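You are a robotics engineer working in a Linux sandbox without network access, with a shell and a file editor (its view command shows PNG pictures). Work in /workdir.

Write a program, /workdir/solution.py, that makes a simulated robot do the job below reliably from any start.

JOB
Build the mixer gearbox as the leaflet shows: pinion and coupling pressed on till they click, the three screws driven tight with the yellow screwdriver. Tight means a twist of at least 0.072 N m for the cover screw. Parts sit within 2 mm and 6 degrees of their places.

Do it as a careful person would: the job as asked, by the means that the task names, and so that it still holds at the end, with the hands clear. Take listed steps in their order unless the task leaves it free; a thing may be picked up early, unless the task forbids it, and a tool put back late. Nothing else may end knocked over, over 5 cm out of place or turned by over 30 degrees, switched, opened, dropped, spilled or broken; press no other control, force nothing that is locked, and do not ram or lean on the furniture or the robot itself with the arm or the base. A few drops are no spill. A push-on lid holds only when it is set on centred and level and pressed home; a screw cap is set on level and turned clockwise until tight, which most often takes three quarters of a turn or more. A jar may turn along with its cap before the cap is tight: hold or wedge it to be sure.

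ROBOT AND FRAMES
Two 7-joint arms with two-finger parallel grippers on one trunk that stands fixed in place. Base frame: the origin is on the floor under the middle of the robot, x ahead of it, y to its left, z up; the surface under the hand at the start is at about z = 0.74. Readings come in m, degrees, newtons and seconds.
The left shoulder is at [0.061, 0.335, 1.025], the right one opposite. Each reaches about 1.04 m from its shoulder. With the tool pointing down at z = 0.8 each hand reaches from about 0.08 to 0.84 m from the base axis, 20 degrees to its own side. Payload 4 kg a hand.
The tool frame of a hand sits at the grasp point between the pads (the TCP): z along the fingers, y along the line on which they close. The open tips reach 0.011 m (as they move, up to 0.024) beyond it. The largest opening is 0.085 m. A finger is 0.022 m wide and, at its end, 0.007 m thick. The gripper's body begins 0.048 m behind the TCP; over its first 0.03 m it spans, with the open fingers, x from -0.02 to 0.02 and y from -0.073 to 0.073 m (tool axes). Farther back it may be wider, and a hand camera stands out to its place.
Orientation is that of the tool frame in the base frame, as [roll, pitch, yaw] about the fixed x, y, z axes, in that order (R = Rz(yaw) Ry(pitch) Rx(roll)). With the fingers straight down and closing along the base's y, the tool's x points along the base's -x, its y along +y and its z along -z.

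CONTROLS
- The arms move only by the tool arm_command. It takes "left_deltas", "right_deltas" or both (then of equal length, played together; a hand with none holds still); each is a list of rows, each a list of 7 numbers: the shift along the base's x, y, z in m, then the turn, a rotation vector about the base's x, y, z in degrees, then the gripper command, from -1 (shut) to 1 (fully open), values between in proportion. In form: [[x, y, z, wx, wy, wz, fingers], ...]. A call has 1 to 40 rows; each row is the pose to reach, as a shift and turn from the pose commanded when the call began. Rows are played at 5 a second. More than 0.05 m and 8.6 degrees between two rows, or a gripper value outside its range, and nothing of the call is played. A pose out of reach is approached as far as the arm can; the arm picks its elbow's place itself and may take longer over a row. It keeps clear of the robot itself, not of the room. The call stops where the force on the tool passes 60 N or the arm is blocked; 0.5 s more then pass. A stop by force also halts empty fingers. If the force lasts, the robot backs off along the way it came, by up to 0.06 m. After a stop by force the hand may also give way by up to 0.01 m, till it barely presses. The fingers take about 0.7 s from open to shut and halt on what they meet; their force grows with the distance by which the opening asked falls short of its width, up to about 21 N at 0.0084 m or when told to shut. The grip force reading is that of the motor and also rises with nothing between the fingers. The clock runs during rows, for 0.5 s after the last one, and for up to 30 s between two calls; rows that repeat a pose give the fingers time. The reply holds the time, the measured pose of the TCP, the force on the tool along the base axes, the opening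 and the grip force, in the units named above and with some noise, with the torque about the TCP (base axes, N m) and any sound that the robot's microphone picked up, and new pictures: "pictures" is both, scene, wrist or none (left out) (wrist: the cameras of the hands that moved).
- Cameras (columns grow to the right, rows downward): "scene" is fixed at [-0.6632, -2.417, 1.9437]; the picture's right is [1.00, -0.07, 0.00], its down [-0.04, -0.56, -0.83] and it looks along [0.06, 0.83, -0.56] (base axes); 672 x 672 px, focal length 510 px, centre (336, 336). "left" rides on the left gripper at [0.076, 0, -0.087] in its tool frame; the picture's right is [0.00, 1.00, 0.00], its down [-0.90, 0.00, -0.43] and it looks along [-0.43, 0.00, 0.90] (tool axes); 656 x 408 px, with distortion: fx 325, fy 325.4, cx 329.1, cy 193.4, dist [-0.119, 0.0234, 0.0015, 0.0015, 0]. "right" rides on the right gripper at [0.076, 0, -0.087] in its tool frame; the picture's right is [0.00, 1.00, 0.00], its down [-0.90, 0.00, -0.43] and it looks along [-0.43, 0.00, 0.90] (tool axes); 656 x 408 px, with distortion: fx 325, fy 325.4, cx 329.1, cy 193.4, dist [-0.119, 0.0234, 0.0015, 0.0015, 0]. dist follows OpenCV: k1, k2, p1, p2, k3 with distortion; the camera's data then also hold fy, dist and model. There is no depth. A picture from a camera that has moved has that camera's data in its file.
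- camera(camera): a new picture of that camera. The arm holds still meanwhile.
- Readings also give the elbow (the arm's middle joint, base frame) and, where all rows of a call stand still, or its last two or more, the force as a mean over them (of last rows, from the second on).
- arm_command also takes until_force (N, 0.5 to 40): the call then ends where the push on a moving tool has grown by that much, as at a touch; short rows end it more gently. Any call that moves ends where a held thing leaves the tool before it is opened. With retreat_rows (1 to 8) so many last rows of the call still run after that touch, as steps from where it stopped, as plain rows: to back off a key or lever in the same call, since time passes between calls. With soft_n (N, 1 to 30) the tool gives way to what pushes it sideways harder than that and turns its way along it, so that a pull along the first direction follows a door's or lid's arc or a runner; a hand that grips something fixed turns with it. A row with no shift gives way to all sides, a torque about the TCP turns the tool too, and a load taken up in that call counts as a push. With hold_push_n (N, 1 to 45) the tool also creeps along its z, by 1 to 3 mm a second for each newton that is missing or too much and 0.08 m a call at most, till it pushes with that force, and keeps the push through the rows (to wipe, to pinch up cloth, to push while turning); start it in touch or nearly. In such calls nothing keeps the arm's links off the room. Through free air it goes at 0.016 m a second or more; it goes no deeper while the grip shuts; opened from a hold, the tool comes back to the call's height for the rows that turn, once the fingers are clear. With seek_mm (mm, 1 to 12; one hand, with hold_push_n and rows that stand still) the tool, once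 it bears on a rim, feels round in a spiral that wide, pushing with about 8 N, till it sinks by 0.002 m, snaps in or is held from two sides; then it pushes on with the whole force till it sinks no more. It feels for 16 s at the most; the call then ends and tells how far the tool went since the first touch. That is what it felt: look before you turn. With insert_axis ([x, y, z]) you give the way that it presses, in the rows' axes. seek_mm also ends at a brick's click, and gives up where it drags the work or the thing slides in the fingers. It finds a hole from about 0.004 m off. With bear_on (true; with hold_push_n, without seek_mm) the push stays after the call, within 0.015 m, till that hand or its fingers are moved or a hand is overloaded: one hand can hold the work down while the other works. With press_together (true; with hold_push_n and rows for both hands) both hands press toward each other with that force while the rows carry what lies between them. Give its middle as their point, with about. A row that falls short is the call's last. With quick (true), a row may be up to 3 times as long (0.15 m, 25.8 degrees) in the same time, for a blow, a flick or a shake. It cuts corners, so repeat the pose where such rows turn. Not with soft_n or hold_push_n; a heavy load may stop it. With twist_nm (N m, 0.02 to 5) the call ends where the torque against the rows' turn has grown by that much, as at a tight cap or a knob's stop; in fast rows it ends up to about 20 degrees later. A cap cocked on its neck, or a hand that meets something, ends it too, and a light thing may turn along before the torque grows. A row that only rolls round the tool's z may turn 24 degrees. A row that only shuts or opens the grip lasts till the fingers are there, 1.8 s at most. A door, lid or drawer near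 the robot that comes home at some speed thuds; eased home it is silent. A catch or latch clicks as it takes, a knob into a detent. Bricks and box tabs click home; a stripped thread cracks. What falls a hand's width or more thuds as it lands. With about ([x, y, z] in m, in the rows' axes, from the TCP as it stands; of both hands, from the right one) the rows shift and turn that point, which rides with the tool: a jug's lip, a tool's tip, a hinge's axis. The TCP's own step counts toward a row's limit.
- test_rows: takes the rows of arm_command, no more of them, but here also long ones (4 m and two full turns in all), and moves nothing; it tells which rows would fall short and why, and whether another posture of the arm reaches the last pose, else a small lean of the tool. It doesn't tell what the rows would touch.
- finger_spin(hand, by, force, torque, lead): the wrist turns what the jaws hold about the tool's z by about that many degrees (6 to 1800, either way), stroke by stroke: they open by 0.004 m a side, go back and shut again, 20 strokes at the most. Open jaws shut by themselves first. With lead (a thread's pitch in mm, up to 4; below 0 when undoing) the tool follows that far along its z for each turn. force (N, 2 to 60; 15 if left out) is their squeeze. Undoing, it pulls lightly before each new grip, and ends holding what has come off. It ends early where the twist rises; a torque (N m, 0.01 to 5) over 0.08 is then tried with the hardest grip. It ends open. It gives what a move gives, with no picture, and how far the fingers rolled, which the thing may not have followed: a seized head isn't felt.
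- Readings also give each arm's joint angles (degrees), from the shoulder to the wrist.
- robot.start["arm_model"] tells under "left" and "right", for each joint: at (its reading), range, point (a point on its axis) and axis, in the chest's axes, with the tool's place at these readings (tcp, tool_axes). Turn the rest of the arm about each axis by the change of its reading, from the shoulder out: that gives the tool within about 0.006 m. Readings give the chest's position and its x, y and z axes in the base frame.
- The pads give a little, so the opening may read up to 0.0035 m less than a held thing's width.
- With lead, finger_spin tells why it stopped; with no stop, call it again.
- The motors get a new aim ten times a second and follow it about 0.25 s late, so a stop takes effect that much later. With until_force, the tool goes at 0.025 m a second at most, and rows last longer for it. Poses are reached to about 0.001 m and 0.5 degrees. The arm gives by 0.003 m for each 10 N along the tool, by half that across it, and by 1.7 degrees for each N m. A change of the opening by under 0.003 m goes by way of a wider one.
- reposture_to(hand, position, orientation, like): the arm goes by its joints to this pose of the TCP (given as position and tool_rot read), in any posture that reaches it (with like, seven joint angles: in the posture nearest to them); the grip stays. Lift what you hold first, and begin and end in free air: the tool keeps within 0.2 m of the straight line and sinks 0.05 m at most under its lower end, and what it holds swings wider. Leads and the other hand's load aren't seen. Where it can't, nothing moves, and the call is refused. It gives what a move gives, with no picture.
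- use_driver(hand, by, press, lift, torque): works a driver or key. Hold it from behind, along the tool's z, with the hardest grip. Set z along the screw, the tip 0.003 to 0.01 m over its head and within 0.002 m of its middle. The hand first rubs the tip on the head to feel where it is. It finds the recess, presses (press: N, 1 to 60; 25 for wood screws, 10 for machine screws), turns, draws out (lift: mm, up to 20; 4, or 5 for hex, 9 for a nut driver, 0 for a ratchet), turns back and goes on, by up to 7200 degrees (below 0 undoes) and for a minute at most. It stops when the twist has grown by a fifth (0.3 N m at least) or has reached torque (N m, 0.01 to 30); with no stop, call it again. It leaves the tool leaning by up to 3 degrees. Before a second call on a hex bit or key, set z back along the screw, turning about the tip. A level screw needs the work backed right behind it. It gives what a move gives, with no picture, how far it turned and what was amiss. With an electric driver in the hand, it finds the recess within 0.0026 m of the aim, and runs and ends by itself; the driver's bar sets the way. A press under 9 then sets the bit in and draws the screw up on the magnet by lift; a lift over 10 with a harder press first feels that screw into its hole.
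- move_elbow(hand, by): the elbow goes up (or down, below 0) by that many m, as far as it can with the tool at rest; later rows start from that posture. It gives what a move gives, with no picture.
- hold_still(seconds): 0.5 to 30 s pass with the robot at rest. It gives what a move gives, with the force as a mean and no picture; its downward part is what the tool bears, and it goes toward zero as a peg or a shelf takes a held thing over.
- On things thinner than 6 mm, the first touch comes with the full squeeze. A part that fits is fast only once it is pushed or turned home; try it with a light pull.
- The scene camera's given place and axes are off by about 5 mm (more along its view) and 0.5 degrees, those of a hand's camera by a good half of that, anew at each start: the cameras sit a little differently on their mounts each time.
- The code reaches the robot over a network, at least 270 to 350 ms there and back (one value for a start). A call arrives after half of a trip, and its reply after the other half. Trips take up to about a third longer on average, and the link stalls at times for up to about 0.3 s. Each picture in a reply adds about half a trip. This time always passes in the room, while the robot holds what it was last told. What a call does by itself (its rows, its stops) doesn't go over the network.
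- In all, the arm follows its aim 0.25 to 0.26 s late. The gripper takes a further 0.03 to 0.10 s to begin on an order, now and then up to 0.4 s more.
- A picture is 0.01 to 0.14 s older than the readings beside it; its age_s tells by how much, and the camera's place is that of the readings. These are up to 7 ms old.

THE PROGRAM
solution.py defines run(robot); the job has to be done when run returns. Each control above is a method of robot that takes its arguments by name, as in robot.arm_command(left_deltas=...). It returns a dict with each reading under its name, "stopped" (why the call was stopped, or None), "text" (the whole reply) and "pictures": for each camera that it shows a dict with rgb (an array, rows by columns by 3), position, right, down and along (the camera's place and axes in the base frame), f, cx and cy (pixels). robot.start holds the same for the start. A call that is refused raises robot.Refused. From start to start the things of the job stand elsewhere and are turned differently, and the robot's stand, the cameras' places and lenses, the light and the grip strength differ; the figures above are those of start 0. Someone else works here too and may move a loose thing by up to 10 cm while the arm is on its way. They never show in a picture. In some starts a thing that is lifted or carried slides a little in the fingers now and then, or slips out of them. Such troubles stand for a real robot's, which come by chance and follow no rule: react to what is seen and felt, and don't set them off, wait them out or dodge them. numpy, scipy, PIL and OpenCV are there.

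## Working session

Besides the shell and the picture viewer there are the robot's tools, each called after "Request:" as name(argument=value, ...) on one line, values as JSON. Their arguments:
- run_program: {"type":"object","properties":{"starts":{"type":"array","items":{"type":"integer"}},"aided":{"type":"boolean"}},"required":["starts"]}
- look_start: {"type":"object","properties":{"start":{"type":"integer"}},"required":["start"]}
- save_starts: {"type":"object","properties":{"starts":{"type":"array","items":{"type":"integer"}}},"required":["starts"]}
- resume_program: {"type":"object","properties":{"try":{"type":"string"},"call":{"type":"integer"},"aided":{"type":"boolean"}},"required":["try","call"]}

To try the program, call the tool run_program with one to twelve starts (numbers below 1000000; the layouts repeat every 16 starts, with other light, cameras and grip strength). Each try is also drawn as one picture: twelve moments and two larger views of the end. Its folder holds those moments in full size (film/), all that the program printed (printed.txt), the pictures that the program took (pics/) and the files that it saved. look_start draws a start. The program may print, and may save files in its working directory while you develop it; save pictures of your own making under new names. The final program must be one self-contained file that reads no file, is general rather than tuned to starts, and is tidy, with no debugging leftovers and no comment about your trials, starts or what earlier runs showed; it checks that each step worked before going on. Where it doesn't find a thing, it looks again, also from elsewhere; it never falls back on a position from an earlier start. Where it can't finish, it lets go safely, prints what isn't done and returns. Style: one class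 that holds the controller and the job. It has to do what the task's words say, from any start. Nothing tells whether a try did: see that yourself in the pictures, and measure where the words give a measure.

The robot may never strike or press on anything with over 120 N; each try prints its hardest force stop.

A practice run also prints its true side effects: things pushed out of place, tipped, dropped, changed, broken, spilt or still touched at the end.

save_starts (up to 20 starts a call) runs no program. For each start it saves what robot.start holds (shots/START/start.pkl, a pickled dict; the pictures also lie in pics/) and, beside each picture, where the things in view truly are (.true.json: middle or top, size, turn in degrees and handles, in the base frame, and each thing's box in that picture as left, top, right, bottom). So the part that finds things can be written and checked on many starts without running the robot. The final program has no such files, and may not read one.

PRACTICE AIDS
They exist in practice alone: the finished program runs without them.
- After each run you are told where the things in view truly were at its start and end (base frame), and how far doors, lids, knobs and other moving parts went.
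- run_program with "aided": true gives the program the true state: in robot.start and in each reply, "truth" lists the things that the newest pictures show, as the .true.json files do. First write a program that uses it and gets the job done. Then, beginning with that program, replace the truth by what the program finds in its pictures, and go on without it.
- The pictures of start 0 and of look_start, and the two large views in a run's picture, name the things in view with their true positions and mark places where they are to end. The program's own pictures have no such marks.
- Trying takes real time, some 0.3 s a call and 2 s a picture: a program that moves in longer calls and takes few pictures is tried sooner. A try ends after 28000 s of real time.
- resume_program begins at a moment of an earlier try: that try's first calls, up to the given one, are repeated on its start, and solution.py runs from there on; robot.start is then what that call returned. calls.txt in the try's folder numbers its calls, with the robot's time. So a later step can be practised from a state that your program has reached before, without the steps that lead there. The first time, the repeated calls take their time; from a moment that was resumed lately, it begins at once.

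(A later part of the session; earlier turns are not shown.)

```bash
cd /workdir; wc -l src/*.py; cat mk.sh; cat src/a_*.py src/b_*.py
```

```text
  185 src/a_head.py
  182 src/b_view.py
  197 src/c_shape.py
   80 src/d_parts.py
  233 src/e_find.py
  296 src/f_plan.py
  699 src/g_job.py
 1872 total
#!/bin/sh
# mk.sh [dev [extra]] : builds solution.py
cd /workdir; cat src/[a-z]_*.py > solution.py
[ "$1" = dev ] && cat dev/tail.py $2 >> solution.py
python -m py_compile solution.py && wc -l solution.py
"""Builds the mixer gearbox: finds the parts with the hand cameras, mounts them in the leaflet's order and
drives the cover screws with the yellow screwdriver.

Lengths are in m unless a name or comment says mm; angles are in degrees.
A hand pose is [x, y, z, heading, lean]: the jaws close along a level line, the heading turns the hand about
the vertical (0: camera on the robot's side) and the lean swings the fingers towards the camera's side.
"""
from collections import Counter
from dataclasses import dataclass, replace
from functools import cached_property, lru_cache, partial
from itertools import islice, product

import cv2
import numpy as np
from scipy.ndimage import maximum_filter
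from scipy.optimize import least_squares, linear_sum_assignment
from scipy.spatial.transform import Rotation

MM = 0.001
UP = np.array([0.0, 0.0, 1.0])
HANDS = ('left', 'right')
SIDE = {'left': 1, 'right': -1}

# The robot.
UPPER_ARM, FOREARM, WRIST_TO_TCP = 0.4208, 0.3143, 0.3095
CAMERA_PLACE = np.array([0.076, 0.0, -0.087])
CAMERA_ALONG = np.array([-0.43, 0.0, 0.903])
FULLY_OPEN = 0.085
USUAL = (0, False)  # a posture: the elbow's outward swing, and whether the wrist is flipped
SWING = 0.06  # extra height for a change of posture, during which the hand may sink
PARKED = {hand: np.array([0.4, 0.55 * SIDE[hand], 1.0]) for hand in HANDS}
MIDWAY = {hand: np.array([0.52, 0.27 * SIDE[hand], 0.97]) for hand in HANDS}
ARM_HIGH = (-20, 14, -20, 72)  # the first four joints' angles at which the hand can swing round freely


class Trouble(Exception):
    """A step did not work."""


class Missing(Trouble):
    """A thing is nowhere to be seen."""


class Crowded(Trouble):
    """There is no way to grip a thing where it lies."""


# ---------------------------------------------------------------- geometry and kinematics

def unit(v):
    return v / np.linalg.norm(v, axis=-1, keepdims=True)


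def turn(axis, angle):
    return Rotation.from_rotvec(unit(np.asarray(axis, float)) * angle, degrees=True).as_matrix()


def dot(a, b):
    return (a * b).sum(-1)


def ramp(value, zero, one):
    return np.clip((value - zero) / (one - zero), 0, 1)


def level(angle):
    """The level unit vector of this bearing."""
    angle = np.radians(angle)
    return np.stack([np.cos(angle), np.sin(angle), 0 * angle], -1)


def bearing(v):
    return np.degrees(np.arctan2(v[..., 1], v[..., 0]))


def wrap(angle):
    return (angle + 180) % 360 - 180


def tool_axes(heading, lean):
    out, swing = level(heading), level(lean)
    c, s = swing[..., :1], swing[..., 1:2]
    return np.stack([s * UP - c * out, level(heading + 90), -c * UP - s * out], -1)


def shoulder(hand):
    return np.array([0.06, 0.335 * SIDE[hand], 1.025])


def nearer_hand(point):
    return 'left' if point[1] > 0 else 'right'


def hand_pose(hand, position, heading, lean, flipped=False):
    """A pose whose heading is counted so that the wrist never has to pass the end of its range."""
    end = bearing(position - shoulder(hand)) - 180 * flipped
    heading = end + (heading - end) % 360
    return np.stack(np.broadcast_arrays(*np.moveaxis(position, -1, 0), heading, lean), -1)


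def raised(pose, by):
    return pose + np.multiply.outer(by, [0, 0, 1, 0, 0])


def swung(pose, centre, angle):
    """The pose turned about the vertical through the centre."""
    return np.array([*centre + turn(UP, angle) @ (pose[:3] - centre), pose[3] + angle, pose[4]])


def wrist_of(pose):
    return pose[..., :3] - WRIST_TO_TCP * tool_axes(pose[..., 3], pose[..., 4])[..., 2]


def elbow_frame(hand, wrist):
    line = unit(wrist - shoulder(hand))
    up = unit(UP - line * line[..., 2:])
    return line, up, SIDE[hand] * np.cross(up, line)


def joint_angles(hand, pose, swivel, flipped):
    """Joint angles and elbow for poses, with the elbow swung outward by swivel and the wrist flipped or not."""
    def angle(a, b, about):
        return np.degrees(np.arctan2(dot(np.cross(a, b), about), dot(a, b)))

    axes, wrist, side = tool_axes(pose[..., 3], pose[..., 4]), wrist_of(pose), SIDE[hand]
    span = np.linalg.norm(wrist - shoulder(hand), axis=-1, keepdims=True)
    along = np.minimum((UPPER_ARM ** 2 - FOREARM ** 2 + span ** 2) / (2 * span), UPPER_ARM - 1e-6)
    line, up, out = elbow_frame(hand, wrist)
    c, s, _ = level(swivel)
    elbow = shoulder(hand) + along * line + np.sqrt(UPPER_ARM ** 2 - along ** 2) * (c * up + s * out)
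    upper, fore = unit(elbow - shoulder(hand)), unit(wrist - elbow)
    axis4, axis6 = unit(np.cross(upper, fore)), unit(np.cross(fore, axes[..., 2])) * (-1 if flipped else 1)
    return np.stack([-side * bearing(upper), np.degrees(np.arccos(upper[..., 2])),
                     side * angle(np.cross(UP, upper), axis4, upper), angle(upper, fore, axis4),
                     side * angle(axis4, axis6, fore), angle(fore, axes[..., 2], axis6),
                     side * angle(axis6, -axes[..., 1], axes[..., 2])], -1), elbow


def hand_frame(hand, q):
    """The TCP and the tool's rotation at these joint angles."""
    side = SIDE[hand]
    upper = Rotation.from_euler('ZY', [-side * q[0], q[1]], degrees=True)
    fore = upper * Rotation.from_euler('ZY', [side * q[2], q[3]], degrees=True)
    tool = fore * Rotation.from_euler('ZYZ', [side * q[4], q[5], side * q[6] + 180], degrees=True)
    return shoulder(hand) + upper.apply(UPPER_ARM * UP) + fore.apply(FOREARM * UP) + tool.apply(WRIST_TO_TCP * UP), tool


def ease(hand, pose, posture=USUAL):
    """By about how many degrees the joints stay within their working ranges; below 0 the pose is out of reach."""
    (q, elbow), wrist = joint_angles(hand, pose, *posture), wrist_of(pose)
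    return np.min([2 * (q[..., 1] - 11), q[..., 3] - 20, 2 * (138 - q[..., 3]), 165 - abs(q[..., 4]),
                   2 * (112 - abs(q[..., 5])), abs(q[..., 5]) - 10, 150 - abs(q[..., 6]), 300 * (elbow[..., 2] - 0.97),
                   500 * (wrist[..., 2] - 0.84), 300 * (np.hypot(wrist[..., 0], wrist[..., 1]) - 0.25)], axis=0)


def viewpoint(hand, target, distance, facing, lean, floor=0.92):
    """The reachable pose nearest to the one from which the camera looks at the target from this distance."""
    radial = bearing(target - shoulder(hand))
    leans, shifts = (values.ravel() for values in np.meshgrid(lean + np.arange(-30, 11, 5), np.arange(-0.3, 0.2, 0.01)))
    positions = target - tool_axes(radial + facing + 0 * leans, leans) @ (distance * CAMERA_ALONG + CAMERA_PLACE)
    positions[:, 2] = np.maximum(positions[:, 2], floor)
    poses = hand_pose(hand, positions + np.outer(shifts, level(radial)), radial + facing, leans)
    return poses[np.argmin(300 * abs(shifts) + abs(leans - lean) + 1000 * (ease(hand, poses) < 3))]


def finger_tip(opening):
    """How far the fingertips reach beyond the TCP."""
    link = 0.05715
    sine = np.sin(np.radians(-5.9)) + opening / (2 * link)
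    return 0.011 + link * (np.sqrt(1 - sine ** 2) - np.cos(np.radians(39.9)))


def finger_boxes(opening):
    """The corners of boxes, in tool axes, that hold the two fingers with their links."""
    inner, tip = opening / 2 / MM, finger_tip(opening) / MM
    knuckle = -62 - 0.3 * opening / MM
    sections = [(11, [(inner, tip), (inner + 7.5, tip), (inner + 7.5, tip - 38), (inner, tip - 38)]),
                (11, [(inner + 7, tip - 5), (inner + 13.5, tip - 8), (inner + 13.5, tip - 38), (inner + 7, tip - 38)]),
                (14, [(inner + 2, tip - 38), (inner + 27, tip - 38), (inner + 33, tip - 46), (inner + 2, tip - 52)]),
                (8, [(inner + 20, tip - 42), (inner + 33, tip - 44), (64 + inner / 5, knuckle), (50, knuckle - 12)]),
                (20, [(inner + 2, tip - 43), (inner + 15, tip - 43), (24, -78), (5, -78)])]
    return [np.array([(x, side * y, z) for x in (-half, half) for y, z in corners]) * MM
            for half, corners in sections for side in (-1, 1)]


# ---------------------------------------------------------------- pictures

BOARD_COLOUR = np.log([95.0, 130.0, 109.0])


def lookup(image, pixels):
    """The image's values at these pixel positions, interpolated; zero outside of it."""
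    flat = pixels.reshape(-1, 2).astype(np.float32)
    padded = np.resize(flat, ((len(flat) // 512 + 1) * 512, 2)).reshape(-1, 512, 2)
    values = cv2.remap(image, padded, None, cv2.INTER_LINEAR)
    return values.reshape(-1, *image.shape[2:])[:len(flat)].reshape(pixels.shape[:-1] + image.shape[2:])


def level_grid(centre, yaw, half_sizes, step):
    a, b = (np.arange(-round(half / step), round(half / step) + 1) * step for half in half_sizes)
    return centre + a[:, None, None] * level(yaw) + b[None, :, None] * level(yaw + 90)


class View:
    """A picture with its camera. mount is the camera's shift and turn on its mount, shared by its views."""

    def __init__(self, picture, mount, opening=None):
        self.mount = mount
        self.given_place = np.array(picture['position'], float)
        self.given_axes = Rotation.from_matrix(
            np.column_stack([picture['right'], picture['down'], picture['along']])).as_matrix()
        self.focal = np.array([picture['f'], picture.get('fy', picture['f'])])
        self.centre = np.array([picture['cx'], picture['cy']])
        self.distortion = np.array(picture.get('dist', [0.0] * 5), float)
        self.rgb = np.ascontiguousarray(picture['rgb'])
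        self.clear = np.ones(self.rgb.shape[:2], np.float32)
        self.seams, self.tensors = np.zeros((*self.clear.shape, 2), np.float32), {}
        self.tint = np.zeros(3, np.float32)  # the tones of grey things, once they are known
        if opening is not None:
            self.mask_fingers(opening)
        logs = np.log(self.rgb[::4, ::4][self.clear[::4, ::4] > 0] + 4.0)
        board = logs[(logs[:, 1] - (logs[:, 0] + logs[:, 2]) / 2 > 0.22) & (logs[:, 1] > 3.9)]
        self.balance = BOARD_COLOUR - np.median(board, axis=0) if len(board) > 300 else np.zeros(3)

    @property
    def place(self):
        return self.given_place + self.given_axes @ self.mount[:3]

    @property
    def axes(self):
        return self.given_axes @ cv2.Rodrigues(self.mount[3:].copy())[0]

    def distort(self, local):
        depth = np.maximum(local[..., 2], 1e-3)
        x, y = local[..., 0] / depth, local[..., 1] / depth
        k1, k2, p1, p2, k3 = self.distortion
        r2 = np.minimum(x * x + y * y, 4.0)
        gain = 1 + r2 * (k1 + r2 * (k2 + r2 * k3))
        return np.stack([x * gain + 2 * p1 * x * y + p2 * (r2 + 2 * x * x),
                         y * gain + 2 * p2 * x * y + p1 * (r2 + 2 * y * y)], -1) * self.focal + self.centre

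    def project(self, points):
        return self.distort((points - self.place) @ self.axes)

    def ray(self, pixel):
        matrix = np.array([[self.focal[0], 0, self.centre[0]], [0, self.focal[1], self.centre[1]], [0, 0, 1]])
        x, y = cv2.undistortPoints(np.array([[pixel]], float), matrix, self.distortion).ravel()
        return unit(self.axes @ [x, y, 1])

    def scale(self, point):
        """Pixels per m at this point."""
        return self.focal[0] / np.linalg.norm(point - self.place)

    def sees(self, points):
        return lookup(self.clear, self.project(np.asarray(points))) > 0.99

    def mask_fingers(self, opening):
        down = np.cross(CAMERA_ALONG, [0, -1, 0])
        camera = np.column_stack([[0, 1, 0], -down, CAMERA_ALONG])
        for box in finger_boxes(opening):
            pixels = self.distort((box - CAMERA_PLACE - camera @ self.mount[:3]) @ camera)
            cv2.fillConvexPoly(self.clear, cv2.convexHull(pixels.astype(np.int32)), 0)
        self.clear[-25:] = 0
        self.clear = cv2.erode(self.clear, np.ones((9, 9)), borderValue=0)

    def overlook(self, lines):
        """Has the edges along these lines in the room count for nothing."""
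        for start, end in lines:
            points = np.linspace(start, end, 80)
            pixels, seen = self.project(points), self.sees(points)
            for i in np.flatnonzero(seen[:-1] | seen[1:]):
                normal = unit(pixels[i + 1] - pixels[i])[::-1] * [1, -1]
                cv2.line(self.seams, *np.round(pixels[i:i + 2]).astype(int).tolist(), normal.tolist(),
                         round(2 * MM * self.scale(points[i])) + 3)

    def counts(self, pixels, normals):
        return abs(dot(lookup(self.seams, pixels), normals)) < 0.9

    @cached_property
    def tones(self):
        """Lightness, greenness and warmth per pixel; the board has 0, 0.25 and -0.14, grey things 0 and 0."""
        red, green, blue = cv2.split((np.log(self.rgb + np.float32(4)) + self.balance).astype(np.float32))
        return cv2.merge([(red + green + blue) / 3 - float(BOARD_COLOUR.mean()), green - (red + blue) / 2, red - blue])

    def colour(self, name):
        """How much each pixel looks like this material, from 0 to 1."""
        light, green, warm = cv2.split(cv2.GaussianBlur(self.tones - self.tint, (0, 0), 0.8))
        ramps = {'blue': [(warm, -0.3, -0.5)],
                 'brass': [(warm, 0.25, 0.5), (green, 0.0, 0.12)],
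                 'red': [(green, -0.05, -0.11), (warm, 0.1, 0.2)],
                 'white': [(warm + green, 0.04, 0.075), (warm, 0.24, 0.18), (green, 0.13, 0.07), (light, -0.1, 0.15)],
                 'black': [(green, 0.11, 0.06), (abs(warm), 0.2, 0.13), (light, 0.05, -0.1)],
                 'slate': [(green, 0.11, 0.06), (abs(warm + 0.08), 0.07, 0.03), (light, 0.3, 0.15)],
                 'pale': [(abs(green - 0.1), 0.06, 0.03), (abs(warm), 0.15, 0.1), (light, -0.15, 0.05)],
                 'steel': [(warm + green, 0.1, -0.02), (abs(warm), 0.3, 0.2)]}[name]
        return np.prod([ramp(*terms) for terms in ramps], axis=0).astype(np.float32)

    def tensor(self, blur):
        """The products xx, xy and yy of the colour gradient, scaled so that a step of 1 gives 1."""
        blur = 0.7 * 1.4 ** max(0, round(np.log(blur / 0.7) / np.log(1.4)))
        if blur not in self.tensors:
            smooth = cv2.GaussianBlur(self.tones * np.float32([1, 1.5, 0.7]), (0, 0), blur)
            gx, gy = (cv2.Scharr(smooth, -1, *d, scale=2.5 * np.hypot(blur, 1.0) / 32) for d in ((1, 0), (0, 1)))
            self.tensors[blur] = cv2.merge([(gx * gx).sum(2), (gx * gy).sum(2), (gy * gy).sum(2)])
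        return self.tensors[blur]


def find_board(views, height, size):
    """Centre and bearing of the green board's short side."""
    step = 0.004
    grid = level_grid(np.array([0.6, 0.0, height]), 0, (0.5, 0.75), step)
    green = np.zeros(grid.shape[:2], np.uint8)
    for view in views:
        green |= view.sees(grid) & (lookup(view.tones[..., 1], view.project(grid)) > 0.13)
    green = cv2.morphologyEx(green, cv2.MORPH_OPEN, np.ones((3, 3))).astype(np.float32)
    best = (0, None, None)
    for yaw in sorted(range(-30, 31, 2), key=abs):
        offsets = level_grid(np.zeros(3), 0, (0.42, 0.42), step)
        inside = (np.abs(offsets @ level(yaw)) < size[0] / 2) & (np.abs(offsets @ level(yaw + 90)) < size[1] / 2)
        cover = cv2.filter2D(green, -1, inside.astype(np.float32) / inside.sum(), borderType=cv2.BORDER_CONSTANT)
        if cover.max() > best[0] + 0.002:
            best = (cover.max(), grid[cover > cover.max() - 0.001].mean(0), yaw)
    return best[1:] if best[0] > 0.4 else None


def find_holes(view, holes, radius, search):
    """Pixels of dark round holes that lie within search of the given points, all by about the same shift."""
    step = 0.4 * MM
    span = round(1.75 * radius / step)
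    distance = np.hypot(*np.mgrid[-span:span + 1, -span:span + 1]) * step
    disc, ring = (distance < radius).astype(np.float32), ((distance > radius) & (distance < 1.75 * radius)).astype(np.float32)
    lightness = np.exp(view.tones[..., 0] - 0.3)
    grids = [level_grid(hole, 0, (search + 3 * radius,) * 2, step) for hole in holes]
    contrasts = []
    for grid in grids:
        patch = lookup(lightness, view.project(grid))
        mean = cv2.filter2D(patch, -1, ring / ring.sum())
        spread = np.sqrt(np.maximum(cv2.filter2D(patch * patch, -1, ring / ring.sum()) - mean * mean, 0))
        clear = cv2.erode(view.sees(grid).astype(np.uint8), np.ones((2 * span + 1,) * 2), borderValue=0)
        contrast = mean - cv2.filter2D(patch, -1, disc / disc.sum())
        contrasts.append((contrast * clear, np.clip(contrast - spread, 0, 0.3) * clear))
    total = sum(cv2.dilate(even, np.ones((9, 9))) for _, even in contrasts)
    i, j = np.unravel_index(cv2.blur(total, (5, 5)).argmax(), total.shape)
    found = {}
    for index, (grid, (contrast, even)) in enumerate(zip(grids, contrasts)):
        window = np.s_[max(i - 8, 0):i + 9, max(j - 8, 0):j + 9]
        if even[window].max() > 0.1:
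            weight = np.maximum(contrast[window] - 0.75 * contrast[window].max(), 0)
            found[index] = view.project((grid[window] * weight[..., None]).sum((0, 1)) / weight.sum())
    return found


def find_bit(view, near, search):
    """The pixel, within search of near, at which the held screwdriver's black bit joins its shaft; or None."""
    offsets = np.arange(-search - 8, search + 8, 0.25)
    pixels = near + np.stack(np.meshgrid(offsets, offsets), -1)
    light = np.minimum(np.exp(lookup(view.tones[..., 0], pixels)), 0.65)

    def mean(right, down, width, height):
        return np.roll(cv2.blur(light, (4 * width + 1, 4 * height + 1)), (-round(4 * down), -round(4 * right)), (0, 1))

    contrast = (mean(-5.5, -2, 2, 4) + mean(5.5, -2, 2, 4) + 2 * mean(0, 1.5, 8, 3)) / 4 - mean(0, -2, 9, 4)
    contrast *= np.linalg.norm(pixels - near, axis=-1) < search
    weight = np.maximum(contrast - 0.9 * contrast.max(), 0)
    weight *= np.linalg.norm(pixels - pixels.reshape(-1, 2)[contrast.argmax()], axis=-1) < 3
    return (pixels * weight[..., None]).sum((0, 1)) / weight.sum() if contrast.max() > 0.06 else None
```

```bash
cd /workdir; cat src/c_*.py src/d_*.py
```

```text
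# ---------------------------------------------------------------- shapes and how they are fitted to pictures

def disc(radius, x=0.0, y=0.0):
    angles = np.linspace(0, 2 * np.pi, int(np.clip(3 * radius, 16, 48)), endpoint=False)
    return np.column_stack([x + radius * np.cos(angles), y + radius * np.sin(angles)])


def rectangle(x0, x1, y0, y1):
    return np.array([(x0, y0), (x1, y0), (x1, y1), (x0, y1)], float)


def rounded_triangle(reach, radius):
    lobes = [[reach * level(lobe)[:2] + radius * level(lobe + a)[:2] for a in range(-60, 61, 15)] for lobe in (0, 120, 240)]
    return np.concatenate(lobes)


class Shape:
    """Convex prisms (outline, low, high) and round marks on their ends (x, y, z, radius, facing), in mm.

    The origin is the middle of the underside. holds are the bands of height at which it may be gripped, flats the
    bearings along which the jaws must close unless it is round, tilts the angles at which it may come to rest and
    steady the tilt from which it rights itself. grain is the size of detail that a fit should smooth over."""

    def __init__(self, name, colour, prisms, marks=(), holds=(), flats=(), tilts=(), steady=0, grain=0.4, spacing=2.0):
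        self.name, self.colour, self.flats, self.tilts, self.steady = name, colour, flats, tilts, steady
        self.holds, self.grain = np.array(holds) * MM, grain * MM
        self.prisms = [(outline * MM, low * MM, high * MM) for outline, low, high in prisms]
        self.corners = np.array([(*xy, z) for outline, *ends in self.prisms for xy in outline for z in ends])
        self.height = self.corners[:, 2].max()
        self.radius = np.hypot(*self.corners[:, :2].T).max()
        self.extent = np.hypot(self.radius, self.height / 2)
        faces, samples = [], []

        def edge(start, end, first, second, sharp):
            count = max(1, round(np.linalg.norm(end - start) / (spacing * MM)))
            samples.extend([*(start + (end - start) * (i + 0.5) / count), *((end - start) / count), *first, *second, sharp]
                           for i in range(count))

        for outline, low, high in self.prisms:
            ring = np.column_stack([outline, np.zeros(len(outline))])
            following = np.roll(ring, -1, axis=0)
            normals = unit(np.cross(following - ring, UP))
            for a, b, normal, before in zip(ring, following, normals, np.roll(normals, 1, axis=0)):
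                edge(a + low * UP, b + low * UP, normal, -UP, True)
                edge(a + high * UP, b + high * UP, normal, UP, True)
                edge(a + low * UP, a + high * UP, normal, before, normal @ before < 0.5)
            faces.append((np.vstack([normals, UP, -UP]), np.r_[(normals * ring).sum(1), high, -low] - 0.15 * MM))
        for x, y, z, radius, facing in marks:
            ring = np.insert(disc(radius, x, y), 2, z, axis=1) * MM
            for a, b in zip(ring, np.roll(ring, -1, axis=0)):
                edge(a, b, facing * UP, facing * UP, True)
        samples = np.array(samples)
        self.points, self.tangents, self.first, self.second = (samples[:, i:i + 3] for i in (0, 3, 6, 9))
        self.sharp = samples[:, 12] > 0
        self.normals, self.limits = (np.concatenate(part) for part in zip(*faces))
        self.starts = np.cumsum([0] + [len(limits) for _, limits in faces[:-1]])

    def entries(self, points, ways):
        """At which share of these ways from the points each prism is entered; infinite where it is missed."""
        slope = ways @ self.normals.T + 1e-12
        share = (self.limits - points @ self.normals.T) / slope
        enter = np.maximum.reduceat(np.where(slope < 0, share, 0), self.starts, axis=-1)
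        return np.where(enter < np.minimum.reduceat(np.where(slope > 0, share, 1), self.starts, axis=-1), enter, np.inf)

    def hides(self, points, eye):
        return np.isfinite(self.entries(points, eye - points)).any(-1)

    def edges(self, eye):
        """The points, with their tangents, of the edges that an eye in the shape's frame sees."""
        first, second = (((eye - self.points) * normals).sum(1) > 0 for normals in (self.first, self.second))
        shown = np.flatnonzero(np.where(self.sharp, first | second, first ^ second))
        shown = shown[~self.hides(self.points[shown], eye)]
        return self.points[shown], self.tangents[shown]


@dataclass(eq=False)
class Thing:
    """A shape at a place. slack is how unsure its height (m) and its tilt (degrees) are."""
    shape: Shape
    foot: np.ndarray
    axes: np.ndarray
    slack: tuple = (0.01 * MM, 0.01)
    match: float = 0.0
    evidence: float = 0.0

    @property
    def axis(self):
        return self.axes[:, 2]

    @property
    def tilt(self):
        return np.degrees(np.arccos(np.clip(self.axis[2], -1, 1)))

    @property
    def middle(self):
        return self.foot + self.axis * self.shape.height / 2

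    def placed(self, points):
        return self.foot + np.asarray(points) @ self.axes.T

    def local(self, points):
        return (np.asarray(points) - self.foot) @ self.axes

    def moved(self, shift, rotation=np.eye(3)):
        return replace(self, foot=self.middle + shift + rotation @ (self.foot - self.middle), axes=rotation @ self.axes)

    def outline(self, view, blockers=()):
        """Its visible edge points in the room and in the picture, with their normals and lengths in pixels."""
        points, tangents = self.shape.edges(self.local(view.place))
        points, tangents = self.placed(points), tangents @ self.axes.T
        shown = view.sees(points)
        sight = unit(view.place - self.middle)
        for other in blockers:
            offset = other.middle - self.middle
            if np.linalg.norm(offset - sight * max(offset @ sight, 0)) < self.shape.extent + other.shape.extent:
                shown &= ~other.shape.hides(other.local(points), other.local(view.place))
        points, pixels = points[shown], view.project(points[shown])
        steps = view.project(points + tangents[shown]) - pixels
        lengths = np.linalg.norm(steps, axis=1) + 1e-9
        normals = steps[:, ::-1] * [1, -1] / lengths[:, None]
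        return points, pixels, normals, lengths * np.maximum(view.counts(pixels, normals), 0.3)


def edge_energy(view, thing, pixels, normals, blur=0.0):
    """The squared gradient across an edge less that along it, and its share of the whole gradient."""
    tensor = lookup(view.tensor(max(blur, thing.shape.grain) * view.scale(thing.middle)), pixels)
    x, y = normals[..., 0], normals[..., 1]
    across = ((x * x - y * y) * (tensor[..., 0] - tensor[..., 2]) + 4 * x * y * tensor[..., 1]) * view.counts(pixels, normals)
    return across, across / (tensor[..., 0] + tensor[..., 2] + 0.07 ** 2)


def nearest_edges(view, thing, pixels, normals, width):
    """How many pixels along each normal the best edge within about width lies, and how good an edge it is."""
    offsets = np.arange(-round(4 * width) - 1, round(4 * width) + 2) * 0.5
    across, share = edge_energy(view, thing, pixels[:, None] + normals[:, None] * offsets[:, None], normals[:, None])
    strength = np.sqrt(np.maximum(across, 0))
    before, at, after = strength[:, :-2], strength[:, 1:-1], strength[:, 2:]
    misses = offsets[1:-1] + np.clip(0.25 * (before - after) / np.minimum(before - 2 * at + after, -1e-9), -0.5, 0.5)
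    rating = ((at >= before) & (at > after)) * share[:, 1:-1] * (at + 0.1) / (at + 0.15) * np.exp(-0.5 * (misses / width) ** 2)
    best = np.arange(len(pixels)), rating.argmax(1)
    return misses[best], rating[best]


def rated(thing, views, blockers=()):
    """The thing with the share of its edges that the pictures show (match) and the weight of that (evidence)."""
    agreement = length = 0.0
    for view in views:
        _, pixels, normals, lengths = thing.outline(view, blockers)
        if len(pixels):
            width = max(0.8, 0.6 * MM * view.scale(thing.middle))
            agreement += nearest_edges(view, thing, pixels, normals, width)[1] @ lengths
            length += lengths.sum()
    return replace(thing, match=agreement / (length + 10), evidence=(agreement - 0.1 * length) / np.sqrt(length + 10))


def slide(thing, views, shifts, blockers=(), blur=0.0):
    """The thing moved by the one of these shifts at which its edges agree best with the pictures."""
    agreement, length = np.zeros(len(shifts)), 10.0
    for view in views:
        _, pixels, normals, lengths = thing.outline(view, blockers)
        if len(pixels):
            moves = view.project(thing.middle + shifts) - view.project(thing.middle)
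            agreement += edge_energy(view, thing, pixels + moves[:, None], normals, blur)[1] @ lengths
            length += lengths.sum()
    return replace(thing.moved(shifts[agreement.argmax()]), evidence=agreement.max() / np.sqrt(length))


def refine(thing, views, blockers=(), reach=2 * MM):
    """The thing with its edges drawn onto the nearest edges of the pictures, and rated."""
    stiffness = 1 / np.array([5 * MM, 5 * MM, thing.slack[0], *np.radians([thing.slack[1]] * 2), 0.3]) ** 2
    total = np.zeros(6)
    for span in reach * np.array([1, 0.8, 0.6, 0.4, 0.3]):
        matrix, vector = np.diag(stiffness), -stiffness * total
        for view in views:
            points, pixels, normals, lengths = thing.outline(view, blockers)
            if len(points):
                misses, rating = nearest_edges(view, thing, pixels, normals, max(1.0, span * view.scale(thing.middle)))
                pull = np.stack([((view.project(points + d) - pixels) * normals).sum(1) / 1e-4 for d in np.eye(3) * 1e-4], 1)
                jacobian = np.hstack([pull, np.cross(points - thing.middle, pull)])
                weighted = jacobian * (rating * lengths / 3)[:, None]
                matrix, vector = matrix + weighted.T @ jacobian, vector + weighted.T @ misses
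        step = np.linalg.solve(matrix, vector)
        total += step
        thing = thing.moved(step[:3], cv2.Rodrigues(step[3:].copy())[0])
    return rated(thing, views, blockers)


def strongest(things, count=None):
    ranked = sorted((thing for thing in things if thing), key=lambda thing: -thing.evidence)
    return ranked[:count] if count else next(iter(ranked), None)


def level_shifts(reach, step):
    shifts = level_grid(np.zeros(3), 0, (reach, reach), step).reshape(-1, 3)
    return shifts[np.linalg.norm(shifts, axis=1) <= reach + step / 2]


# ---------------------------------------------------------------- the kit

def bored(height, radius=3.1):
    return [(0, 0, 0, radius, -1), (0, 0, height, radius, 1)]


def turned(*steps):
    """The prisms of a turned part, from its radii and the heights at which they end."""
    lows = [0] + [high for _, high in steps]
    return [(disc(radius), low, high) for (radius, high), low in zip(steps, lows)]


PINION = Shape('pinion', 'brass', turned((8, 8), (6, 18)), bored(18), holds=[(8, 18)], tilts=[95], steady=25, grain=0.7)
WHITE_GEAR = Shape('white gear', 'white', turned((21.8, 8), (8, 17.5)), bored(17.5), holds=[(0, 8), (8, 17.5)],
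                   tilts=[18, 36, 145], steady=15, grain=1.1)
BLUE_GEAR = Shape('blue gear', 'blue', turned((6.5, 8.5), (23.8, 16.5), (9, 26.5)), bored(26.5),
                  holds=[(8.5, 16.5), (16.5, 26.5)], tilts=[14, 28, 45, 145], steady=8, grain=1.1)
BLACK_GEAR = Shape('black gear', 'black', turned((8.75, 17.5), (26.8, 25.5), (6, 42.5), (4, 51.5)),
                   holds=[(17.5, 25.5), (25.5, 42.5)], tilts=[18, 36, 52, 130], steady=6, grain=1.1)
LONG_BUSH = Shape('long bush', 'brass', turned((6.15, 18.5)), bored(18.5), holds=[(0, 18.5)], tilts=[90], steady=15)
SHORT_BUSH = Shape('short bush', 'brass', turned((6.15, 9.5)), bored(9.5), holds=[(0, 9.5)], tilts=[90], steady=28)
BEARING = Shape('bearing', 'red', turned((14, 10)), bored(10, 6) + bored(10, 8.5) + bored(10, 11.3), holds=[(0, 10)],
                tilts=[35, 90], steady=35)
COUPLING = Shape('coupling', 'slate', [(disc(10.75), 0, 10), (rounded_triangle(9.2, 5.8), 10, 20.5)], bored(20.5, 4),
                 holds=[(10, 20.5)], flats=range(0, 360, 60), tilts=[90], steady=22)
SCREW = Shape('screw', 'steel', turned((2.35, 13.5), (4.1, 17.3)), [(0, 0, 17.3, 2.75, 1)], holds=[(13.5, 17.3)],
              tilts=[81], spacing=1.5)
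COVER = Shape('cover', 'pale', [(rectangle(-85, 85, -44, 44), 0, 4), (rectangle(-42, 25, 15, 19.5), 4, 15.5),
                                (rectangle(-42, 25, -19.5, -15), 4, 15.5)],
              [(x, y, 4, radius, 1) for x, y, radius in
               ((-75, 0, 2.75), (-22, 0, 3.5), (10, 0, 3.5), (46, 0, 6.5), (69.5, 34, 2.75), (69.5, -34, 2.75))],
              holds=[(4, 15.5)], flats=(90, 270), spacing=4)
DRIVER = Shape('screwdriver', 'brass', turned((2.9, 14.5), (3, 102), (13, 126.5), (16, 190), (15.9, 201)), grain=0.8, spacing=3)
STUD = Shape('flat screw of the board', 'steel', turned((4.3, 1)))
BOARD = Shape('board', 'green', [(rectangle(-164, 164, -379, 379), 0, 14)], spacing=12)

BOARD_TOP = 0.754
CASE_ON_BOARD = 0.0256  # from the board's middle to the sockets for the case
SHAFTS = np.array([[-52, 0], [-22, 0], [10, 0], [46, 0]])
POSTS = np.array([[-75, 0], [69.5, 34], [69.5, -34]])
POST_TOP = 92.5
CASE = Shape('case', 'steel', [(rectangle(-85, 85, -45, 45), 0, 54)]
             + [(disc(10, x, y), 0, 12) for x in (-82, 82) for y in (-35, 35)]
             + [(disc(3, *xy), 54, top) for xy, top in zip(SHAFTS, (69, 96, 96, 75))]
             + [(disc(6.5, *xy), 54, POST_TOP) for xy in POSTS], spacing=8)


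@dataclass(eq=False)
class Seat:
    """Where a part goes, in the case's frame (mm). entry is the top of what it slides over, match how well a picture
    must show it there, leeway how far short of home it is surely on its way, push the force for it and seeks how
    widely (mm) the hand feels for the way in, try by try."""
    shape: Shape
    xy: tuple
    height: float
    entry: float
    match: float
    leeway: float = 1.5
    push: float = 8
    clicks: bool = False
    seeks: tuple = (3, 4, 5)


GEAR_TRAIN = [Seat(PINION, SHAFTS[0], 56, 69, 0.28, push=25, clicks=True),
              Seat(WHITE_GEAR, SHAFTS[1], 56, 96, 0.25, leeway=25),
              Seat(BLUE_GEAR, SHAFTS[2], 56, 96, 0.25, leeway=25),
              Seat(BLACK_GEAR, SHAFTS[3], 56, 75, 0.25, leeway=11),
              Seat(LONG_BUSH, SHAFTS[1], 73.5, 96, 0.38, leeway=14),
              Seat(SHORT_BUSH, SHAFTS[2], 82.5, 96, 0.38, leeway=7),
              Seat(BEARING, SHAFTS[3], 82, 107.5, 0.4, leeway=12),
              Seat(COVER, (0, 0), 92.5, 107.5, 0.48, push=6, seeks=(0, 3, 4, 5))]
SCREW_SEATS = [Seat(SCREW, post, 88, 96.5, 0.28, leeway=4, push=3) for post in POSTS]
COUPLING_SEAT = Seat(COUPLING, SHAFTS[3], 98.5, 107.5, 0.4, push=25, clicks=True)
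COVER_TOP = POST_TOP + 4
SCREW_TRAVEL = 5 * MM  # from where a screw stands in its hole to where its head bears on the cover
RECESS = SCREW.height - 3 * MM  # where on a screw's axis the tip of the screwdriver comes to rest
KINDS = ((COVER,), (DRIVER,), (BLUE_GEAR,), (WHITE_GEAR,), (BLACK_GEAR,), (BEARING,),
         (PINION, LONG_BUSH, SHORT_BUSH), (COUPLING,), (SCREW,))
```

```bash
cd /workdir; cat src/e_*.py
```

```text
# ---------------------------------------------------------------- finding things

def covers(thing, points, margin):
    """Which of the points lie over or under the thing."""
    hull = cv2.convexHull(thing.placed(thing.shape.corners)[:, :2].astype(np.float32))[:, 0]
    normals = unit((np.roll(hull, -1, axis=0) - hull) @ [[0, -1], [1, 0]])
    return (points[..., :2] @ normals.T < (hull * normals).sum(1) + margin).all(-1)


def credible(thing, share=1.0):
    return thing is not None and thing.match > 0.3 * share and thing.evidence > 3.3 * share


def sighted(thing, view, reach, blockers=()):
    """The thing where the picture shows it, no farther than about reach from where it is thought to be."""
    return refine(slide(thing, [view], level_shifts(reach, 0.75 * MM), blockers), [view], blockers)


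def best_views(views, point, count):
    return sorted((view for view in views if view.sees(point)), key=lambda view: np.linalg.norm(view.place - point))[:count]


def unhidden(view, pixels, things):
    """Which of the pixels show neither the fingers nor one of these things."""
    clear = view.clear.copy()
    for thing in things:
        for outline, low, high in thing.shape.prisms:
            corners = thing.placed([(*xy, z) for xy in outline for z in (low, high)])
            cv2.fillConvexPoly(clear, cv2.convexHull(np.clip(view.project(corners), -2000, 2000).astype(np.int32)), 0)
    return lookup(cv2.erode(clear, np.ones((7, 7))), pixels) > 0.99


def specks(tones, line):
    """How much each place differs from its surroundings along a line, so that edges of that direction don't count."""
    smooth, line = cv2.GaussianBlur(tones, (0, 0), 1.0), np.ones(line)
    return (cv2.morphologyEx(smooth, cv2.MORPH_CLOSE, line) - cv2.morphologyEx(smooth, cv2.MORPH_OPEN, line)) @ [1, 2, 1]


class Bench:
    """The board and the table, with the search for what lies on them."""
    TO_LEAFLET = 0.02
    TABLE_TONES = np.float32([0.45, 0, 0.01])

    def __init__(self, board, views):
        self.board, self.top = board, board.foot[2] + BOARD.height
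        self.half = BOARD.corners[:, :2].max(0)
        corners = board.placed(BOARD.corners)
        self.edges = list(zip(corners, np.roll(corners, 2, axis=0)))
        ahead = -self.half[0] - np.arange(0.02, 0.15, MM)
        strip = board.placed(np.stack(np.broadcast_arrays(ahead[:, None], np.linspace(-0.35, 0.35, 50), 0.0), -1))
        light = sum(view.sees(strip) * np.sign(lookup(view.tones[..., 0], view.project(strip)) - 0.15) for view in views)
        self.table_edge = ahead[np.argmax(np.r_[light.sum(1)[:-1], -1] < 0)]
        table = self.area(0, 0.01)
        table = table[self.on_table(table, -0.01) & ~self.on_board(table, 0.02)]
        tones = np.vstack([lookup(view.tones, view.project(table))[view.sees(table)] for view in views])
        self.tint = (np.median(tones, axis=0) - self.TABLE_TONES) * np.float32([0, 1, 1])
        for view in views:
            self.adopt(view)

    def adopt(self, view):
        """Tells a view what is known of the bench."""
        view.overlook(self.edges)
        view.tint = self.tint

    def on_board(self, points, margin=0.0):
        return (np.abs(self.board.local(points)[..., :2]) < self.half + margin).all(-1)

    def on_table(self, points, margin=0.0):
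        """Which points are over the table, between its front edge and the leaflet."""
        ahead = self.board.local(points)[..., 0]
        return (ahead > self.table_edge - margin) & (ahead < self.half[0] + self.TO_LEAFLET + margin)

    def ground(self, points, margin=0.0):
        return self.top - BOARD.height * ~self.on_board(points, margin) - 0.03 * ~self.on_table(points, margin)

    def area(self, height, step):
        """A grid over the board and the table round it, at this height above them."""
        grid = level_grid(self.board.foot, bearing(self.board.axes[:, 0]), self.half + (0.06, 0.08), step)
        grid[..., 2] = self.top - BOARD.height * ~self.on_board(grid) + height
        return grid

    def spots(self, shape, views, taken, count):
        """The places whose colour and size suit the shape best, leaving out those of the things that are taken."""
        size = min(shape.radius, 0.035)
        step = max(size / 6, 1 * MM)
        grid = self.area(min(0.75 * shape.height, 0.02), step)
        total, weights = np.zeros((2, *grid.shape[:2]), np.float32)
        for view in views:
            pixels, rays = view.project(grid), grid - view.place
            backed = self.on_table(grid + rays * (self.board.foot[2] - grid[..., 2:]) / rays[..., 2:], -2 * MM)
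            clear = unhidden(view, pixels, taken)
            if shape is SCREW:
                white = cv2.dilate(cv2.blur(lookup(view.colour('white'), pixels), (3, 3)), np.ones((9, 9)))
                tones = lookup(view.tones, pixels)
                at_ends = abs(self.board.local(grid)[..., 1]) > self.half[1] - 0.015
                patch = np.minimum(np.where(at_ends, specks(tones, (19, 1)), specks(tones, (1, 19))), 0.3)
                clear = clear * backed * ramp(white, 0.6, 0.3)
            else:
                patch = lookup(view.colour(shape.colour), pixels) * np.where(backed, 1, 0.15).astype(np.float32)
            weight = clear * (0.3 / np.linalg.norm(rays, axis=-1)) ** 6
            total, weights = total + weight * patch, weights + weight
        response = cv2.GaussianBlur(total / (weights + 0.05), (0, 0), 0.6 * size / step)
        peaks = (response == maximum_filter(response, round(3 * size / step))) & (response > 0.04) & self.on_table(grid)
        return [grid[peaks][i] for i in np.argsort(-response[peaks])[:count] if response[peaks][i] > 0.4 * response.max()]

    def gap(self, thing, margin=0.0):
        corners = thing.placed(thing.shape.corners)
        return (corners[:, 2] - self.ground(corners, margin)).min()

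    def bears(self, thing):
        """Whether the thing rests on the board or the table, neither floating nor sunk in."""
        return self.gap(thing, 3 * MM) < 4 * MM and self.gap(thing, -3 * MM) > -4 * MM and self.on_table(thing.middle, 5 * MM)

    def grounded(self, thing, views, blockers):
        """The leaning or lying thing fitted anew so that it touches the ground."""
        for _ in range(2):
            gap = self.gap(thing, -3 * MM)
            if abs(gap) < 4 * MM:
                thing = refine(replace(thing.moved(-gap * UP), slack=(0.1 * MM, 2)), views, blockers, 1.5 * MM)
        return thing

    def locate(self, shape, spot, views, blockers=()):
        """The pose near the spot, upright, leaning or lying, in which the shape explains the pictures best."""
        if shape in (COVER, DRIVER):
            return (self.locate_cover if shape is COVER else self.locate_driver)(spot, views, blockers)
        reach = 8 * MM + 0.3 * shape.radius
        shifts = level_shifts(reach, max(1.2 * MM, 2 * shape.grain))
        levels = {self.top - BOARD.height * (not on) for on in self.on_board(spot + level_shifts(reach, reach))}
        spins = range(0, 120, 20) if shape.flats else [0]
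        upright = [Thing(shape, np.array([*spot[:2], z]), turn(UP, spin)) for z in levels for spin in spins]
        fallen = []
        for tilt in shape.tilts:
            for heading in range(0, 360, 30):
                axes = turn(UP, heading) @ turn([0, 1, 0], tilt) @ turn(UP, 60)
                thing = Thing(shape, spot - axes[:, 2] * shape.height / 2, axes, (2 * MM, 8))
                lowest = thing.placed(shape.corners)[:, 2].min()
                fallen += [thing.moved(UP * (z - lowest)) for z in levels]
        fits = []
        for guesses, favour in ((upright, 1.08), (fallen, 1.0)):
            for guess in strongest((slide(guess, views, shifts, blockers) for guess in guesses), 4):
                fit = refine(guess, views, blockers)
                if guesses is fallen:
                    fit = self.grounded(refine(slide(fit, views, shifts / 2, blockers), views, blockers), views, blockers)
                if self.bears(fit) and not any(covers(other, fit.middle, 2 * MM) for other in blockers):
                    fits.append(replace(fit, evidence=fit.evidence * (favour if guesses is upright or fit.tilt > 8 else 0.5)))
        return strongest(fits)

    def locate_cover(self, spot, views, blockers=()):
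        guesses = [Thing(COVER, np.array([*spot[:2], self.top + 0.008]), turn(UP, yaw), (5 * MM, 5)) for yaw in range(0, 360, 5)]
        rough = strongest((slide(guess, views, level_shifts(0.03, 0.003), blockers, 2.5 * MM) for guess in guesses), 2)
        tipped = [slide(guess.moved(0, turn(guess.axes[:, about], angle)), views, level_shifts(0.01, 0.002), blockers, 1.5 * MM)
                  for guess in rough for about, angle in ((0, 0), (0, -8), (0, 8), (1, -6), (1, 6))]
        return strongest(refine(refine(guess, views, blockers, 4 * MM), views, blockers) for guess in strongest(tipped, 4))

    def locate_driver(self, spot, views, blockers=()):
        guesses = [Thing(DRIVER, np.array([*spot[:2], self.top + 0.005]) - along * level(yaw),
                         turn(UP, yaw) @ turn([0, 1, 0], 86.2)) for yaw in range(0, 360, 6) for along in (0.114, 0.19)]
        rough = strongest((slide(guess, views, level_shifts(0.01, 0.0025), blockers, 2 * MM) for guess in guesses), 3)
        return strongest(refine(refine(guess, views, blockers, 5 * MM), views, blockers) for guess in rough)

    def fixture(self, screw, views, blockers):
        """Whether what looks like a screw is a piece of the board: one of its flat screws, or something white."""
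        stud = self.locate(STUD, screw.middle, views, blockers)
        line = screw.placed(np.outer(np.linspace(0.1, 0.9, 6), SCREW.height * UP))
        white = np.median([lookup(view.colour('white'), view.project(line)).mean() for view in views])
        return white > 0.2 or stud is not None and stud.evidence > 1.3 * screw.evidence

    def find(self, wanted, views, fixed):
        """Those of the wanted shapes that the pictures show or hint at; screws are faint, so every likely one is given."""
        found, likely = [], partial(credible, share=0.7)
        for kind in KINDS:
            shapes, taken = [shape for shape in kind if shape in wanted], fixed + found
            if not shapes:
                continue
            spots = self.spots(shapes[0], views, taken, 16 if SCREW in kind else len(shapes) + 2)
            fits = [[self.locate(shape, spot, best_views(views, spot, 3), taken) for spot in spots] for shape in shapes]
            if SCREW in kind:
                for fit in strongest(filter(likely, fits[0]), len(spots) + 1):
                    twin = any(covers(other, fit.middle, 2 * MM) for other in found)
                    if not twin and not self.fixture(fit, best_views(views, fit.middle, 3), taken):
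                        found.append(fit)
            else:
                table = np.array([[fit.evidence if fit else 0 for fit in row] for row in fits]).reshape(len(shapes), -1)
                found += filter(likely, (fits[row][column] for row, column in zip(*linear_sum_assignment(-table))))
        return found

    def clutter(self, views, things):
        """The places of the white pegs, rails and holders that are fixed to the board."""
        grid = self.area(0.009, MM)
        total, weights = np.zeros((2, *grid.shape[:2]))
        for view in views:
            pixels = view.project(grid)
            weight = unhidden(view, pixels, things) * (0.3 / np.linalg.norm(grid - view.place, axis=-1)) ** 6
            total, weights = total + weight * lookup(view.colour('white'), pixels), weights + weight
        return grid[(total > 0.3 * weights + 0.02) & self.on_board(grid, -8 * MM)]


def fit_on_seat(goal, travel, views, blockers):
    """The part fitted to the pictures anywhere on its way down to its goal."""
    spins = range(0, 120, 20) if goal.shape is COUPLING else [0]
    guesses = [replace(goal.moved(rise * UP, turn(UP, spin)), slack=(2 * MM, 5 if goal.shape is COVER else 0.01))
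               for rise in np.arange(0, travel + 2 * MM, 3 * MM) for spin in spins]
    return strongest(refine(refine(guess, views, blockers, 2.5 * MM), views, blockers) for guess in guesses)


def post_holes(case):
    return case.placed(np.insert(POSTS, 2, POST_TOP, axis=1) * MM)


def fit_case(case, views, search, mounts=()):
    """The case fitted to the holes in its posts, or None. The given camera mounts are adjusted along with it."""
    sightings = [(view, index, pixel) for view in views
                 for index, pixel in find_holes(view, post_holes(case), 2.6 * MM, search).items()]
    sure = np.r_[[search, search, 1 * MM if mounts else 0.05 * MM, 100 * search],
                 np.tile([2.5 * MM, 2.5 * MM, 4 * MM, *np.radians([0.3] * 3)], len(mounts))]

    def trial(values):
        for mount, part in zip(mounts, (values * sure)[4:].reshape(-1, 6)):
            mount[:] = part
        return case.moved((values * sure)[:3], turn(UP, (values * sure)[3]))

    def misses(values):
        holes = post_holes(trial(values))
        return np.array([view.project(holes[index]) - pixel for view, index, pixel in sightings]).reshape(-1, 2)

    values = np.zeros(len(sure))
    for limit in (4, 1.3, 1.3):
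        values = least_squares(lambda v: np.r_[misses(v).ravel() / 0.35, v], values, loss='soft_l1', f_scale=2).x
        sightings = [sighting for sighting, miss in zip(sightings, misses(values)) if np.hypot(*miss) < limit]
    enough = len(sightings) >= (18 if mounts else 3) and len({index for _, index, _ in sightings}) == 3
    return replace(trial(values), evidence=len(sightings)) if enough else None
```

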